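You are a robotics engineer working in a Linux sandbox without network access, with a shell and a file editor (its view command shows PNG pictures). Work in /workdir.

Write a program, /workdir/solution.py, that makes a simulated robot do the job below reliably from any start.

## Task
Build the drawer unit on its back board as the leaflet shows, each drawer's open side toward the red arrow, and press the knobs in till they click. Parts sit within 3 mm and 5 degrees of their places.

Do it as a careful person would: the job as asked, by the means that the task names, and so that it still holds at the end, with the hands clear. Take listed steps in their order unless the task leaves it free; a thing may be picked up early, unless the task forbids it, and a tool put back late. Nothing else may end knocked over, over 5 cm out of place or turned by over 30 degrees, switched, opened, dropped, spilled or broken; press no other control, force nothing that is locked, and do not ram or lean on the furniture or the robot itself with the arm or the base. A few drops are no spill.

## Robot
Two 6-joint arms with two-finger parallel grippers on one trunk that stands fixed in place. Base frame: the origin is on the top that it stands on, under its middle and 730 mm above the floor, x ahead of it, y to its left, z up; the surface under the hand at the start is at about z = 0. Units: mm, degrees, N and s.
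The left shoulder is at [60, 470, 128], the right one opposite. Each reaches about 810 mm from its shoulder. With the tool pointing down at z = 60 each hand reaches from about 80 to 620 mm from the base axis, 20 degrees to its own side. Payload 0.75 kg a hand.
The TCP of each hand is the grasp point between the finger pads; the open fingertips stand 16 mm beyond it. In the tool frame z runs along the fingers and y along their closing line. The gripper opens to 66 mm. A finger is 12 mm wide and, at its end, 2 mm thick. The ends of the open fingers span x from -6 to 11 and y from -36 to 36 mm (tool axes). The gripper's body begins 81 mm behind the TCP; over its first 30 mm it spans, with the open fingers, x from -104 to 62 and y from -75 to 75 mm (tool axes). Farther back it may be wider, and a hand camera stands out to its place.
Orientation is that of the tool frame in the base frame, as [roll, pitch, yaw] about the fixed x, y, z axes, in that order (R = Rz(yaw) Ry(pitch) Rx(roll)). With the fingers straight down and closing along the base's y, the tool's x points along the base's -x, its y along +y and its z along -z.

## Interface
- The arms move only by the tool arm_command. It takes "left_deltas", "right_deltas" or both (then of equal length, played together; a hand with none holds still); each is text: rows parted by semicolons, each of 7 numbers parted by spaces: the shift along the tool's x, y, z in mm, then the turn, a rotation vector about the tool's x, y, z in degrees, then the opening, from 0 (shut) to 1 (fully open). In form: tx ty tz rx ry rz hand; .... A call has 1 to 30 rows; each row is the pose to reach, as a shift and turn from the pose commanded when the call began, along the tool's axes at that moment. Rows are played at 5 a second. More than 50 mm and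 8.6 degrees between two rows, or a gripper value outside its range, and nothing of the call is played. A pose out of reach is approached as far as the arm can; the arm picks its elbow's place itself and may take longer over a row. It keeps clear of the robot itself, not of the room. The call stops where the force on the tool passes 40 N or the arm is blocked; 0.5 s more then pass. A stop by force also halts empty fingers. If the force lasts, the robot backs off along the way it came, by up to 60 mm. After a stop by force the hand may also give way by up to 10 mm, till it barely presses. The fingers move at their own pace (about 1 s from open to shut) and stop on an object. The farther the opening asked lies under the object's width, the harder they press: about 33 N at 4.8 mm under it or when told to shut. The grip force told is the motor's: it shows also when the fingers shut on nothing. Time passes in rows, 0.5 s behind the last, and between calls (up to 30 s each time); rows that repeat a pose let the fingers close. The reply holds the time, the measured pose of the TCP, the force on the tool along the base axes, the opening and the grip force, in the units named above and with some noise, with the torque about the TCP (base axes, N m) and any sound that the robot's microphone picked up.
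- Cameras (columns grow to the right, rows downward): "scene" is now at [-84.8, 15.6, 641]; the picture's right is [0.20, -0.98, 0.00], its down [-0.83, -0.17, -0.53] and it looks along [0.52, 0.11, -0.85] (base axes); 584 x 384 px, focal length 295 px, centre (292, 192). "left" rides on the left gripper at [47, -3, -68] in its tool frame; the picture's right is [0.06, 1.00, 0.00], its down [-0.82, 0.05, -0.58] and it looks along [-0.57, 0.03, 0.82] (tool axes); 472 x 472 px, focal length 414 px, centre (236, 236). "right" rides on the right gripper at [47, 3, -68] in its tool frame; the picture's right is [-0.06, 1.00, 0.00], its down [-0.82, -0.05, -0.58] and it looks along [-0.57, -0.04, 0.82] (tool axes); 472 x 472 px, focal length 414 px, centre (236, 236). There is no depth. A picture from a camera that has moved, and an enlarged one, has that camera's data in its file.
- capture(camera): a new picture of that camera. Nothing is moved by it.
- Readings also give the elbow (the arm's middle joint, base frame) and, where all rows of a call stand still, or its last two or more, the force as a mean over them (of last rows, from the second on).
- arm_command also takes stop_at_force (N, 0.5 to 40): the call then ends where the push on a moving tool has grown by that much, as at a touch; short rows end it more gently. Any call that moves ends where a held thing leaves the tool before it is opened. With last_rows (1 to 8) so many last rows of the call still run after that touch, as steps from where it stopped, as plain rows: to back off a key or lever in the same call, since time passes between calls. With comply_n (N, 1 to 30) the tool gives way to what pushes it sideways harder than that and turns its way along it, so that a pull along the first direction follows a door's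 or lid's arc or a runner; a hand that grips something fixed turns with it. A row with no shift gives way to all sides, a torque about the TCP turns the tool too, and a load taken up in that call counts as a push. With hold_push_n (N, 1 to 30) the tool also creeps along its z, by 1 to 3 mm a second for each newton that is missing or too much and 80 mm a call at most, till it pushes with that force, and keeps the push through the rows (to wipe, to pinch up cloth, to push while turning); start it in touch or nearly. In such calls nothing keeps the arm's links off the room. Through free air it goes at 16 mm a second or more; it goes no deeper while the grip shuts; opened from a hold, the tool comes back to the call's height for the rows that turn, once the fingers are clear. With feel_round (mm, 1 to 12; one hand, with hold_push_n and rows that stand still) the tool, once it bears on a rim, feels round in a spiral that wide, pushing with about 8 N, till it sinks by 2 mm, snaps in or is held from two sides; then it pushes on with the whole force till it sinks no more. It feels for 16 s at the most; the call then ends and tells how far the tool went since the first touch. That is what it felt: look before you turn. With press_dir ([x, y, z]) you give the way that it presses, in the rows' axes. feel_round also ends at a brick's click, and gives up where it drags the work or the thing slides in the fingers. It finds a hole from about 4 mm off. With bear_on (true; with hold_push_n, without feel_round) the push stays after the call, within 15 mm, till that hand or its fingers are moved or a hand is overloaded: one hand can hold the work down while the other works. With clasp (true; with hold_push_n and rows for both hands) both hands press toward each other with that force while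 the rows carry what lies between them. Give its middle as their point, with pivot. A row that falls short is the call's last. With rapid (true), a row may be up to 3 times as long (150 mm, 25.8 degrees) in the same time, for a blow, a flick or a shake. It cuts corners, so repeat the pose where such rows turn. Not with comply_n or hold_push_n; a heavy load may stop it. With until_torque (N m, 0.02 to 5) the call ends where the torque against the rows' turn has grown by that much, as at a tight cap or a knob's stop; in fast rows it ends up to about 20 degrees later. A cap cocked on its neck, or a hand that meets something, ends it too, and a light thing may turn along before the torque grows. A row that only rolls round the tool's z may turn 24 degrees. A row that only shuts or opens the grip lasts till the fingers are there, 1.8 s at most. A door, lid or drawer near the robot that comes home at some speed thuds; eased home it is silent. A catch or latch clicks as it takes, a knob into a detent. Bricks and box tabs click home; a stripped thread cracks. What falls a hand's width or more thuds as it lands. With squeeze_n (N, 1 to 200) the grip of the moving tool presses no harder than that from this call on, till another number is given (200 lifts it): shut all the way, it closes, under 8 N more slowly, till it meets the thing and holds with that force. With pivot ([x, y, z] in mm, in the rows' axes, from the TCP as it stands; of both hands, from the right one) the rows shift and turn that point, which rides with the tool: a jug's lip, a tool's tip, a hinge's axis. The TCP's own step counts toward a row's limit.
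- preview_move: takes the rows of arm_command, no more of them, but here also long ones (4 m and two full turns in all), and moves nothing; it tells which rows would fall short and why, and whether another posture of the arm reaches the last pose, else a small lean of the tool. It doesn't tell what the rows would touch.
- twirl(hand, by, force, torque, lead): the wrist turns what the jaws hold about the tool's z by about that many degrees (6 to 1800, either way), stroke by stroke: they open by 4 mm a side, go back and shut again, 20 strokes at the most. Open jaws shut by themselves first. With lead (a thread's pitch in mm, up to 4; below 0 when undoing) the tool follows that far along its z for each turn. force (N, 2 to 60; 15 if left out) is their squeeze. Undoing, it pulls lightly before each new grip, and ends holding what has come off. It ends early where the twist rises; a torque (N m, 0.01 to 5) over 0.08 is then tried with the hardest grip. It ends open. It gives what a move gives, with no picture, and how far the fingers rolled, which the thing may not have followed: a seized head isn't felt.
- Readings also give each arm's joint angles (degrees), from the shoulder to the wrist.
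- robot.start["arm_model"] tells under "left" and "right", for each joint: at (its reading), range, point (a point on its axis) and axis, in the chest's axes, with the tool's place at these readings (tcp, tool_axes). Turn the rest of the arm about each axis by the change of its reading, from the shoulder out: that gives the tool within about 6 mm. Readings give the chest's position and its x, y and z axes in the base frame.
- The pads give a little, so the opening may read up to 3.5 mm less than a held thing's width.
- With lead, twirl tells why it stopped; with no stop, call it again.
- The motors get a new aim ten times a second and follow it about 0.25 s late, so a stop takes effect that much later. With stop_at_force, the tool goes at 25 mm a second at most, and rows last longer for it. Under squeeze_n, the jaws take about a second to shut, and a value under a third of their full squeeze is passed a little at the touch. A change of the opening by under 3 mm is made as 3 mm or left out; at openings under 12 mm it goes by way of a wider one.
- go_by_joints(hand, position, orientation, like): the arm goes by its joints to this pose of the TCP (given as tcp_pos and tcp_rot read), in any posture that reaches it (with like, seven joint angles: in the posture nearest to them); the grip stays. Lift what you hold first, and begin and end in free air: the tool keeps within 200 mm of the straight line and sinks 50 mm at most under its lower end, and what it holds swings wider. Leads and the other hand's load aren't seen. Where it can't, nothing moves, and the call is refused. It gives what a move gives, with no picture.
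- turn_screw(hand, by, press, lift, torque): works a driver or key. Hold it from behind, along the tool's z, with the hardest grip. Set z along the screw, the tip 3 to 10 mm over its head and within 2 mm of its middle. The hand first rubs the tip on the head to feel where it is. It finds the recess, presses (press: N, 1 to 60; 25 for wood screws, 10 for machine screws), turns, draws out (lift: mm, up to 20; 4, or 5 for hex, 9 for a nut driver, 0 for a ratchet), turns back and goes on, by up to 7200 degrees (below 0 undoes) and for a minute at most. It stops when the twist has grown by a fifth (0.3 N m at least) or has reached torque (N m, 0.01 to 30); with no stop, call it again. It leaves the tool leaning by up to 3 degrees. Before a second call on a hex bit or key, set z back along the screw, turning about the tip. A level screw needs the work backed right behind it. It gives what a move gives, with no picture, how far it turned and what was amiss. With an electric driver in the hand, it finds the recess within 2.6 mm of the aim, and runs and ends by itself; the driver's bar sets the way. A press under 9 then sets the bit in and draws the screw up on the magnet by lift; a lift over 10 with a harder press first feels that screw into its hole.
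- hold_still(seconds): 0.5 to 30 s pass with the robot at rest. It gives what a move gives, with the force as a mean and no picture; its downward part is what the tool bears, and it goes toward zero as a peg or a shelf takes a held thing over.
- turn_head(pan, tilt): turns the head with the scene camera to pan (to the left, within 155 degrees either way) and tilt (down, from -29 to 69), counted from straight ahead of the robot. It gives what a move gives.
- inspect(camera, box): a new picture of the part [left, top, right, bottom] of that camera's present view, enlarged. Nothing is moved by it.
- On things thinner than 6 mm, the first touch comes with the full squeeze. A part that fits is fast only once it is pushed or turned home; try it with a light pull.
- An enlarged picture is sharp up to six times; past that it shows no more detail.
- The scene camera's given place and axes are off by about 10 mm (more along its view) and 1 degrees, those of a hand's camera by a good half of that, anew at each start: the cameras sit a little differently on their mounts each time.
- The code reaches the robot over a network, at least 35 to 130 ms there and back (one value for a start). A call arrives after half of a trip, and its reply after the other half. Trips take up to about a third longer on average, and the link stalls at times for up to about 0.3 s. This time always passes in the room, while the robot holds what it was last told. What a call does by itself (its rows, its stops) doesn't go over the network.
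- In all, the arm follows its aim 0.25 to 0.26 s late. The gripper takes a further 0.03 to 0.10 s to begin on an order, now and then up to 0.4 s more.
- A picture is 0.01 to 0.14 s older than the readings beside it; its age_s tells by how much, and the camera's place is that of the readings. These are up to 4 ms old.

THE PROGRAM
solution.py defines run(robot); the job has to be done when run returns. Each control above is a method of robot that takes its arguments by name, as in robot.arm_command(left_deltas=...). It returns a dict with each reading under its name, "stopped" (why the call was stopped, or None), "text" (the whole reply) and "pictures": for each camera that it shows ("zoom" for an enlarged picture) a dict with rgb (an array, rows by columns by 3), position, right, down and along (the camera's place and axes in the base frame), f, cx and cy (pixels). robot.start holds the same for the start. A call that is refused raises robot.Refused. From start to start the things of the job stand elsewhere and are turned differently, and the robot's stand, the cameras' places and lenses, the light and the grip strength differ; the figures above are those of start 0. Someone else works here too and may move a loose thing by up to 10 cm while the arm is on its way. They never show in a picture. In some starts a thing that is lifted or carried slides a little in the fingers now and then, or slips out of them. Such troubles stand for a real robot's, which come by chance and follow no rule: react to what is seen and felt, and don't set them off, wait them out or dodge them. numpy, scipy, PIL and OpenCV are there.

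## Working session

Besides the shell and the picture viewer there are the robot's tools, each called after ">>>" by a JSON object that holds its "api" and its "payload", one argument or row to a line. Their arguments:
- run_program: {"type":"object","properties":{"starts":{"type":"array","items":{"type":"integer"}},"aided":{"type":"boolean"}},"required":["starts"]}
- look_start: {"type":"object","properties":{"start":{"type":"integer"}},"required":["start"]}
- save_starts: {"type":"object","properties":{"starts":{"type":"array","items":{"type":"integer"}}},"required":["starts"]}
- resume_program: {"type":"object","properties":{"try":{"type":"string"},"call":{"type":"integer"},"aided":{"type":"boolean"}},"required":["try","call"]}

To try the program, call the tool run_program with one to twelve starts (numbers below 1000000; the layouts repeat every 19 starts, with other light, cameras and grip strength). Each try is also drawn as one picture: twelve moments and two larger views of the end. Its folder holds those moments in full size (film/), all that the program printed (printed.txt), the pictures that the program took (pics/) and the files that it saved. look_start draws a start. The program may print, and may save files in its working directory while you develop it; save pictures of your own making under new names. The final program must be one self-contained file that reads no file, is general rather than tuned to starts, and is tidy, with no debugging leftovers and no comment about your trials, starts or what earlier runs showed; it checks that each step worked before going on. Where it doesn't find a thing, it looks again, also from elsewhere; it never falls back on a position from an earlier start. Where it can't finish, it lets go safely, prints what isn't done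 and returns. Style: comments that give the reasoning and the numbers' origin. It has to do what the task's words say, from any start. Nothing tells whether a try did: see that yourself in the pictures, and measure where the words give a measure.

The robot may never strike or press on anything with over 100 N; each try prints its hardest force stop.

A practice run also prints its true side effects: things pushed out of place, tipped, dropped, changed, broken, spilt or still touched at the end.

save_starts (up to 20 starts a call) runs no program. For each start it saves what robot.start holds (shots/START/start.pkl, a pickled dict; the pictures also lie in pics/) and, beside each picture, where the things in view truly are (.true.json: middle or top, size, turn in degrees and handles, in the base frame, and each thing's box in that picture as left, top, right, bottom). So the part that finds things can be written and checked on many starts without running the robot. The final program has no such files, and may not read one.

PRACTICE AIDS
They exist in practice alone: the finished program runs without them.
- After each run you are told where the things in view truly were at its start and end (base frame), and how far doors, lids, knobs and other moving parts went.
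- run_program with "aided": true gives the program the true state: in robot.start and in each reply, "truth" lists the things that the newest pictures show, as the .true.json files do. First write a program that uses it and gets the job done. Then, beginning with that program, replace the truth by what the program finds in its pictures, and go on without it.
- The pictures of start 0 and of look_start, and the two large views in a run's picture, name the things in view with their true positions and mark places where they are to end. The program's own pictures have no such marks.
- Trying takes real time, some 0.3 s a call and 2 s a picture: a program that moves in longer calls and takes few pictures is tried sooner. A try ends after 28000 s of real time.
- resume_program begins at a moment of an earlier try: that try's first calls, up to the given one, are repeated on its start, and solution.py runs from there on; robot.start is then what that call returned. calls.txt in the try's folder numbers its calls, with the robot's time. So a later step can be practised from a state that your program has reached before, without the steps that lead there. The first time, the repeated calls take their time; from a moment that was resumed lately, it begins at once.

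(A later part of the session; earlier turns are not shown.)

View /workdir/tmp/mont_033.png

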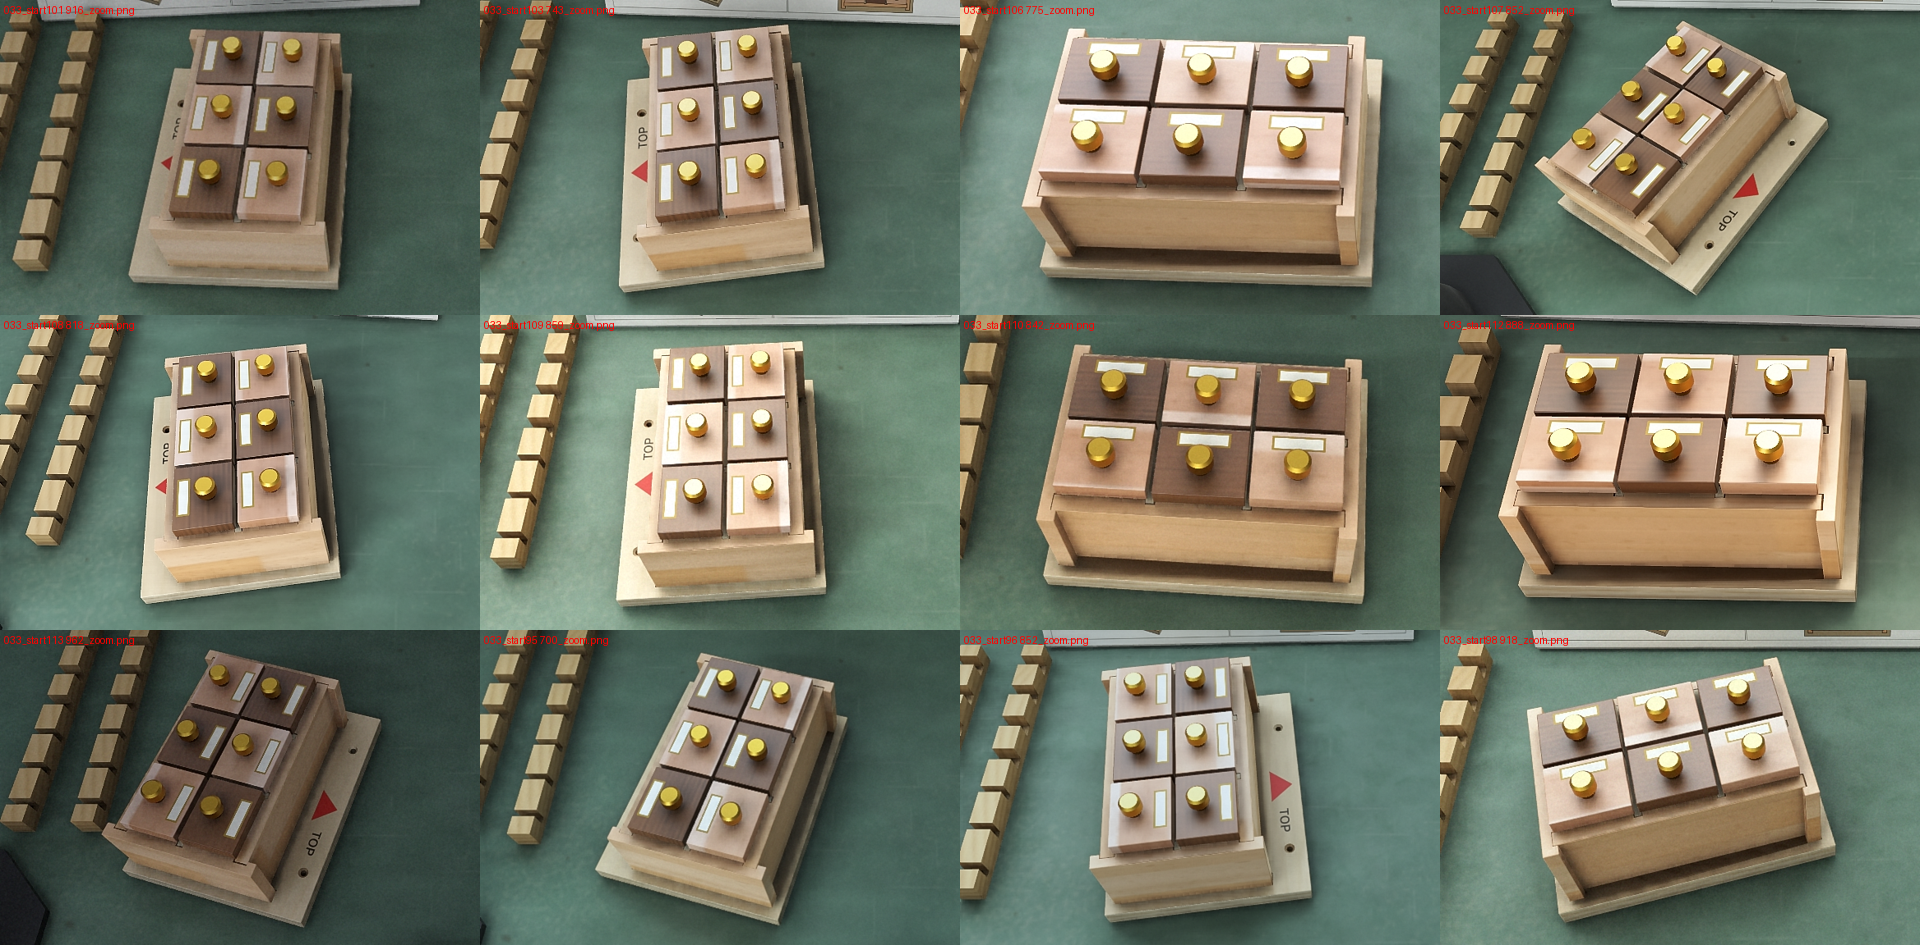

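```bash
cd /workdir && wc solution.py && sed -n 1,330p solution.py
```

```text
  2624  19578 146356 solution.py
"""Builds the drawer unit on its back board, in the order of its leaflet.

The kit's parts are modelled by their edges, and found by laying these on the edges in the pictures. The arms' readings
are off by millimetres and degrees, so the arms are first calibrated on the things that the scene camera has found, and
before each grip and each entry the hand's camera measures the part and its place anew. The parts have half a millimetre
of play: each is leant, dipped in with one corner and righted along the walls, while the soft joints give the push.

Each part is looked at in its place before the next is taken, and a knob counts only once it has clicked. After any
trouble the hands are freed, all that may have moved is looked for again, and the step is tried anew.
"""
from collections import Counter, namedtuple
from contextlib import suppress
from functools import lru_cache
from itertools import product

import numpy as np
import cv2
from scipy.ndimage import gaussian_filter1d
from scipy.optimize import least_squares
from scipy.spatial.transform import Rotation

# ---------------------------------------------------------------- poses
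# A pose is a 4 x 4 matrix; lengths are in mm, angles in degrees.


def pose(position=(0, 0, 0), rotation=np.eye(3)):
    T = np.eye(4)
    T[:3, :3], T[:3, 3] = rotation, position
    return T


def shift(x=0.0, y=0.0, z=0.0):
    return pose((x, y, z))


def turn(x=0.0, y=0.0, z=0.0):
    """The pose of a rotation vector."""
    return pose(rotation=cv2.Rodrigues(np.radians([x, y, z]))[0])


def inv(T):
    return pose(-T[:3, :3].T @ T[:3, 3], T[:3, :3].T)


def apply(T, points):
    return np.asarray(points, float) @ T[:3, :3].T + T[:3, 3]


def to_step(T):
    """Shift and rotation vector of a pose, as six numbers."""
    return np.r_[T[:3, 3], Rotation.from_matrix(T[:3, :3]).as_rotvec(degrees=True)]


def from_step(step):
    return shift(*step[:3]) @ turn(*step[3:])


def unit(v):
    v = np.asarray(v, float)
    return v / np.maximum(np.linalg.norm(v, axis=-1, keepdims=True), 1e-12)


def wrap(angle):
    return (angle + 180.0) % 360.0 - 180.0


def heading(T):
    return np.degrees(np.arctan2(T[1, 0], T[0, 0]))


def lean(T):
    """How far the z axis of a pose stands off the vertical."""
    return np.degrees(np.arccos(np.clip(T[2, 2], -1, 1)))


def flat(x, y, yaw, z=0.0):
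    return shift(x, y, z) @ turn(z=yaw)


DOWN = turn(y=180)      # the tool pointing down, its camera looking along the base's x


# ---------------------------------------------------------------- the kit's shapes
class Shape:
    """The edges that a camera can see of a thing, and boxes that stand for its bulk."""

    def __init__(self):
        self.samples = np.zeros((0, 13))    # point, direction, the two faces' normals, rounding (-1: smooth)
        self.boxes = []

    def edge(self, a, b, first, second, rounding=0.0, margin=1.2, spacing=1.5):
        a, b = np.array(a, float), np.array(b, float)
        length = np.linalg.norm(b - a)
        margin = min(margin, 0.35 * length)
        along = np.linspace(margin, length - margin, max(5, int(length / spacing)))
        rest = np.r_[unit(b - a), first, second, rounding]
        rows = np.c_[a + along[:, None] * rest[:3], np.tile(rest, (len(along), 1))]
        self.samples = np.r_[self.samples, rows]
        return self

    def prism(self, outline, low, high, frame=np.eye(4), rounding=0.0):
        """The edges of an anticlockwise outline, drawn out along the frame's z."""
        corners = np.array(outline, float)
        sides = unit(np.roll(corners, -1, 0) - corners)
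        normals = np.c_[sides[:, 1], -sides[:, 0], 0 * sides[:, 0]] @ frame[:3, :3].T
        for i, (a, b) in enumerate(zip(corners, np.roll(corners, -1, 0))):
            for z, up in ((low, -1), (high, 1)):
                self.edge(apply(frame, [*a, z]), apply(frame, [*b, z]), normals[i], up * frame[:3, 2], rounding)
            if sides[i - 1, 0] * sides[i, 1] > sides[i - 1, 1] * sides[i, 0]:       # an outer corner
                self.edge(apply(frame, [*a, low]), apply(frame, [*a, high]), normals[i - 1], normals[i], rounding)
        return self

    def mark(self, outline, z):
        """A figure that is painted on a face that looks up."""
        for a, b in zip(outline, outline[1:] + outline[:1]):
            self.edge([*a, z], [*b, z], UP, UP, margin=0.8, spacing=1.0)
        return self

    def ring(self, x, y, z, radius, count=24):
        angles = np.radians(np.arange(count) * 360 / count)
        out, zero = np.c_[np.cos(angles), np.sin(angles), 0 * angles], np.zeros((count, 1))
        rows = np.c_[[x, y, z] + radius * out, np.cross(UP, out), zero + UP, zero + UP, zero]
        self.samples = np.r_[self.samples, rows]
        return self

    def lathe(self, profile, count=36):
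        """A body turned about z from (radius, z) corners. Its lengthwise edges count only as outlines."""
        corners = np.array(profile, float)
        sides = unit(np.diff(corners, axis=0))
        normals = np.r_[[-UP], np.c_[sides[:, 1], 0 * sides[:, 1], -sides[:, 0]], [UP]]
        points = np.c_[corners[:, 0], 0 * corners[:, 0], corners[:, 1]]
        section, before, after = Shape(), turn(z=-180 / count), turn(z=180 / count)
        for k, point in enumerate(points):
            if k and sides[k - 1, 1] > 0:
                section.edge(points[k - 1], point, apply(before, normals[k]), apply(after, normals[k]), -1, 0.5, 0.8)
            if np.cross(normals[k + 1], normals[k])[1] > 0:     # an outer corner
                section.samples = np.r_[section.samples, [[*point, 0, 1, 0, *normals[k], *normals[k + 1], 0]]]
        for k in range(count):
            turned = apply(turn(z=k * 360 / count), section.samples[:, :12].reshape(-1, 3)).reshape(-1, 12)
            self.samples = np.r_[self.samples, np.c_[turned, section.samples[:, 12]]]
        return self

    def box(self, low, high):
        self.boxes.append(np.sort(np.array([low, high], float), axis=0))
        return self

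    def block(self, x, y, low, high):
        return self.prism(rectangle(x, y), low, high, rounding=0.6).box([-x, -y, low], [x, y, high])

    def add(self, shape, T=np.eye(4)):
        """Takes in a shape that stands square to this one."""
        directions = (shape.samples[:, 3:12].reshape(-1, 3) @ T[:3, :3].T).reshape(-1, 9)
        self.samples = np.r_[self.samples, np.c_[apply(T, shape.samples[:, :3]), directions, shape.samples[:, 12]]]
        for box in shape.boxes:
            self.box(*apply(T, box))
        return self

    @lru_cache(maxsize=None)
    def corners(self):
        return np.array([[box[i, 0], box[j, 1], box[k, 2]] for box in self.boxes for i, j, k in np.ndindex(2, 2, 2)])

    @lru_cache(maxsize=None)
    def extents(self):
        """The middles and half sizes, as columns, of a box round the whole and then of each box."""
        boxes = np.array([[self.corners().min(0), self.corners().max(0)], *self.boxes])[..., None]
        return boxes.mean(1), np.ptp(boxes, axis=1) / 2

    @lru_cache(maxsize=None)
    def cloud(self, spacing=12.0):
        """Points all over the boxes' faces."""
        points = []
        for low, high in self.boxes:
            counts = np.ceil((high - low) / spacing).astype(int)
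            grid = np.indices(counts + 1).reshape(3, -1).T / counts
            points.append(low + (high - low) * grid[((grid == 0) | (grid == 1)).any(1)])
        return np.concatenate(points)


def rectangle(x, y, middle=(0, 0)):
    return [(middle[0] + i * x, middle[1] + j * y) for i, j in ((-1, -1), (1, -1), (1, 1), (-1, 1))]


UP = np.array([0.0, 0.0, 1.0])

# All sizes were measured on the kit's parts in enlarged pictures. The unit's frame lies on the back
# board's upper face, in the middle between the grooves: x along the cross boards, y toward the arrow.
BACK_THICK, GROOVE_DEPTH, WALL_TOP = 18.0, 8.0, 75.0
SIDE_X, CROSS_Y, DIVIDER_X = 99.0, 57.0, 32.0
PLAY = 0.25             # on each side of a board in its groove


def back_board_shape():
    shape = Shape().prism(rectangle(115, 92.5, (0, 12.5)), -BACK_THICK, 0, rounding=0.6)
    inner, outer, end = SIDE_X - 6 - PLAY, SIDE_X + 6 + PLAY, 71 + PLAY
    near, far = CROSS_Y - 6 - PLAY, CROSS_Y + 6 + PLAY
    for s in (1, -1):
        shape.edge([s * outer, -end, 0], [s * outer, end, 0], UP, [-s, 0, 0])
        shape.edge([s * inner, -near, 0], [s * inner, near, 0], UP, [s, 0, 0])
        shape.edge([-inner, s * near, 0], [inner, s * near, 0], UP, [0, s, 0])
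        shape.edge([-inner, s * far, 0], [inner, s * far, 0], UP, [0, -s, 0])
        for t in (1, -1):
            shape.edge([s * inner, t * end, 0], [s * outer, t * end, 0], UP, [0, -t, 0])
            shape.edge([s * inner, t * far, 0], [s * inner, t * end, 0], UP, [s, 0, 0])
        shape.box([s * outer, -80, -GROOVE_DEPTH], [s * 115, 105, 0])
        shape.box([-inner, s * far, -GROOVE_DEPTH], [inner, s * end, 0])
    shape.box([-115, end, -GROOVE_DEPTH], [115, 105, 0]).box([-115, -80, -GROOVE_DEPTH], [115, -end, 0])
    shape.box([-inner, -near, -GROOVE_DEPTH], [inner, near, 0])
    shape.box([-115, -80, -BACK_THICK], [115, 105, -GROOVE_DEPTH])
    return shape.mark([(-17.3, 76.5), (17.3, 76.5), (0, 97.7)], 0)


# A board's frame lies in the middle of its lower edge: x along it, z up, its grooves on the side of +y.
def grooved_shape(length, grooves):
    outline = [(-length / 2, -6), (length / 2, -6), (length / 2, 6)]
    for middle, width in sorted(grooves, reverse=True):
        a, b = middle + width / 2 + PLAY, middle - width / 2 - PLAY
        outline += [(a, 6), (a, 2.25), (b, 2.25), (b, 6)]
    shape = Shape().prism(outline + [(-length / 2, 6)], 0, 83, rounding=0.6)
    ends = [p[0] for p in outline[2:] if p[1] == 6] + [-length / 2]
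    for a, b in zip(ends[::2], ends[1::2]):
        shape.box([a, 2.25, 0], [b, 6, 83])
    return shape.box([-length / 2, -6, 0], [length / 2, 2.25, 83])


def divider_shape(length, slots, from_top):
    """A 6 mm board with slots through half its height."""
    half, lower, upper, shape = length / 2, [], [], Shape()
    cuts = [x + s * (3 + PLAY) for x in slots for s in (-1, 1)]
    for a, b in zip(cuts[::2], cuts[1::2]):
        if from_top:
            upper = [(b, 75), (b, 37.25), (a, 37.25), (a, 75)] + upper
        else:
            lower += [(a, 0), (a, 37.75), (b, 37.75), (b, 0)]
    for a, b in zip([-half] + cuts[1::2], cuts[::2] + [half]):
        shape.box([a, -3, 0], [b, 3, 75])
    shape.box([-half, -3, 0 if from_top else 37.75], [half, 3, 37.25 if from_top else 75])
    outline = [(-half, 0)] + lower + [(half, 0), (half, 75)] + upper + [(-half, 75)]
    return shape.prism(outline, -3, 3, turn(x=90), rounding=0.6)


BACK_BOARD = back_board_shape()
SIDE_BOARD = grooved_shape(142, [(-CROSS_Y, 12), (0, 6), (CROSS_Y, 12)])
CROSS_BOARD = grooved_shape(193, [(-DIVIDER_X, 6), (DIVIDER_X, 6)])
LONG_DIVIDER = divider_shape(193, [-DIVIDER_X, DIVIDER_X], True)
SHORT_DIVIDER = divider_shape(109, [0], False)

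# The rack holds the boards upright, 8 mm above the table and 41 mm apart.
RACK_ORDER = [("short divider", SHORT_DIVIDER)] * 2 + [("long divider", LONG_DIVIDER)] \
    + [("cross board", CROSS_BOARD)] * 2 + [("side board", SIDE_BOARD)] * 2
RACK_PLACES = [flat(41 * (k - 3), 0, -90, 8) for k in range(7)]
RACK = Shape()
for (_, board), place in zip(RACK_ORDER, RACK_PLACES):
    RACK.add(board, place)
RAIL_TOP, SLOT_DEPTH = 26.0, 18.0
RAILS = Shape()
SLOT_WALLS = [place[0, 3] + s * (board.corners()[:, 1].max() + 0.4)
              for (_, board), place in zip(RACK_ORDER, RACK_PLACES) for s in (-1, 1)]
for y in (-35, 35):
    RAILS.box([-145, y - 11, 0], [145, y + 11, 8])
    for a, b in zip([-145] + SLOT_WALLS[1::2], SLOT_WALLS[::2] + [145]):
        RAILS.mark(rectangle((b - a) / 2, 11, ((a + b) / 2, y)), RAIL_TOP).box([a, y - 11, 8], [b, y + 11, RAIL_TOP])

# A drawer stands on its back, with its front up; its label and its open side lie toward +y.
FRONT_LOW, FRONT_TOP, HOLE_Y = 75.5, 88.5, -5.0
DRAWER_FRONT = Shape().mark(rectangle(30.3, 25.3), FRONT_TOP).mark(rectangle(16.5, 4.05, (0, 16.65)), FRONT_TOP) \
    .ring(0, HOLE_Y, FRONT_TOP, 5.1)
DRAWER = Shape().block(28.5, 23.5, 0, FRONT_LOW).block(30.5, 25.5, FRONT_LOW, FRONT_TOP) \
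    .mark(rectangle(16.5, 4.05, (0, 16.65)), FRONT_TOP).ring(0, HOLE_Y, FRONT_TOP, 5.1) \
    .add(Shape().mark(rectangle(23.5, 35.25, (0, -40.25)), 23.5), turn(x=-90))        # the rim of its 5 mm walls

# A knob's frame lies at the tip of its 8 mm peg, z toward its head.
PEG, KNOB_TOP, KNOB_RADIUS = 8.0, 26.0, 9.0
KNOB = Shape().lathe([(3, 0), (4, 1), (4, 8), (6, 8), (5, 14), (8, 14), (9, 15), (9, 24), (7, 26)]) \
    .box([-6.3, -6.3, 15], [6.3, 6.3, 25]).box([-8.3, -3.4, 15], [8.3, 3.4, 25]).box([-3.4, -8.3, 15], [3.4, 8.3, 25]) \
    .box([-2.8, -2.8, 1], [2.8, 2.8, 15])
LYING = shift(z=KNOB_RADIUS) @ turn(y=-90) @ shift(z=-13)       # a knob on its side, its peg toward +x
KNOB_ABOUT_NECK = Shape().add(KNOB, shift(z=-15))

# In N, from the volumes of the wood and the brass.
WEIGHTS = {"side board": 0.65, "cross board": 0.85, "long divider": 0.4, "short divider": 0.2, "drawer": 0.6, "knob": 0.3}

# What stands about: the knobs' strip, the tray of the kit next door, a leaflet for each and the cameras' pole.
STRIP = Shape().block(145, 16, 0, 17)
for k in range(6):
    STRIP.ring(50 * k - 125, 0, 17, 5.2)
TRAY = Shape().block(130, 55, 0, 23).box([-120, -45, 23], [120, 45, 42])
NEXT_DOOR = Shape().box([-125, -600, 0], [135, -95, 75])        # the rest of that kit, in its tray's frame
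LEAFLET_LEAN = turn(y=30)
LEAFLET = Shape().prism(rectangle(0.5, 211, (0.5, 0)), 0, 305).box([0, -211, 0], [1, 211, 305])
POLE = Shape().box([-48, -48, 0], [48, 48, 20])
for z in range(0, 400, 80):         # it leans back to the head's axis, 160 mm behind its foot
    POLE.box([-45 - 0.27 * z, -25, z], [25 - 0.27 * z, 25, z + 80])


class Thing:
    def __init__(self, name, shape, T, colour=None, fallen=False):
        self.name, self.shape, self.T, self.colour, self.fallen = name, shape, T, colour, fallen

    @property
    def corners(self):
        return apply(self.T, self.shape.corners())


class Wall(Thing):
    """A side board in its groove: it goes with the unit, but leans outward at a touch."""

    def __init__(self, unit, place):
        self.unit, self.place = unit, place
        super().__init__("wall", SIDE_BOARD, self.seat)

    @property
    def seat(self):
        return self.unit.T @ self.place

    @property
    def T(self):
        return self.seat @ turn(x=self.lean)

    @T.setter
    def T(self, T):
        self.lean = to_step(inv(self.seat) @ T)[3]


# ---------------------------------------------------------------- fitting shapes to pictures
class View:
    """A picture and the pose of its camera (x to the right, y down, z along the view)."""

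    def __init__(self, picture, T=None):
        self.rgb = np.ascontiguousarray(picture["rgb"][..., :3]).astype(np.float32)
        self.size = np.array(self.rgb.shape[1::-1])
```

```bash
cd /workdir && grep -n -i -E "\b(trial|tries|try [0-9]|start [0-9]|starts|run [0-9]|earlier run|debug|truth|aided|pickle|open\(|imwrite|np\.save|TODO|XXX|seen in|observed|showed|practice)\b" solution.py; grep -n "print(" solution.py; grep -n "^import\|^from" solution.py
```

```text
672:        self.trim = np.eye(4)               # the same, as the last picture showed it for the place where it was taken
823:        trial = along(12)
824:        return along(max(2, int(np.ceil(13 * max(self.row_share(a, b) for a, b in zip([self.q] + trial, trial))))))
1064:            starts = [Thing(t.name, t.shape, T) for t, T in zip(things, [t.T for t in things[:-1]] + [last])]
1071:                found = [t.T @ step for t, step in zip(starts, steps)]
1072:                found[1:len(loose)] = [found[0] @ inv(starts[0].T) @ T for T in found[1:len(loose)]]
1078:                        blinds + [o for o in starts if o is not t])
1079:                       for k, t in enumerate(starts) for i, view in enumerate(views)], spread[spread > 0], reaches)
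1299:    scores, starts = sum(scan(view, block, poses, spots - point * [1, 1, 0], 5, True) for view, _ in views), []
1302:        if len(starts) < 10 and room(T, block) > -7 \
1303:                and all(abs(apply(T, block.corners()) - apply(each, block.corners())).max() > 14 for each in starts):
1304:            starts.append(T)
1306:    steps, closer = np.random.default_rng(0).normal(size=(2500, 6)), starts
1311:            for T in starts + closer for flip in (np.eye(4), turn(x=180), turn(y=180), turn(z=180))]
1379:            starts = search(view, KNOB_ABOUT_NECK, rest, [np.sqrt(area) * pixel * 0.6 + 4] * 2, yaws, 1.5, count=3, apart=4)
1380:            for start, reaches in product(starts + [T for _, T in covers[:3]], ((4, 2.5, 1.5), (9, 6, 4, 2.5, 1.5))):
1555:    # Where it is pushed outward, the corner starts farther in, and is rolled less so as to slide freely in its notch.
1631:        self.unit, self.walls, self.done, self.todo = None, [], [], list(STEPS)
1647:                   for step in self.todo[bool(self.holder() or self.left_at):])
2104:        kind, best, chosen = self.todo[0].kind, Way(np.inf), 0
2105:        for k, step in enumerate(self.todo):
2110:        self.todo.insert(0, self.todo.pop(chosen))
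2285:        kind = self.todo[0].kind
2291:                    self.mistrust[kind] += 1        # after three tries the grips have their turn
2485:                self.done.append(self.todo.pop(0))
2575:            self.insert(self.holder(), self.todo[0])
2576:        self.seat(self.todo[0])
2579:        """Tries an action until it works, ten times at the most; it is told how many troubles it has had."""
2615:        while job.todo:
2620:        left = Counter(step.kind.name for step in job.todo)
2587:                print("Trouble, with %d of %d parts in: %s." % (len(self.done), len(STEPS), trouble))
2618:        print("The drawer unit is built.")
2621:        print("Not finished, since %s." % trouble)
2622:        print("Not put in: %s." % (", ".join("%d x %s" % (n, name) for name, n in left.items()) or "nothing"))
2624:            print("The hands could not be cleared.")
11:from collections import Counter, namedtuple
12:from contextlib import suppress
13:from functools import lru_cache
14:from itertools import product
16:import numpy as np
17:import cv2
18:from scipy.ndimage import gaussian_filter1d
19:from scipy.optimize import least_squares
20:from scipy.spatial.transform import Rotation
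```

```bash
cd /workdir && cp solution.py tmp/solution_r34.py && md5sum solution.py
```

```text
e9dfb77e5e7de142e02055c9356d8d05  solution.py
```

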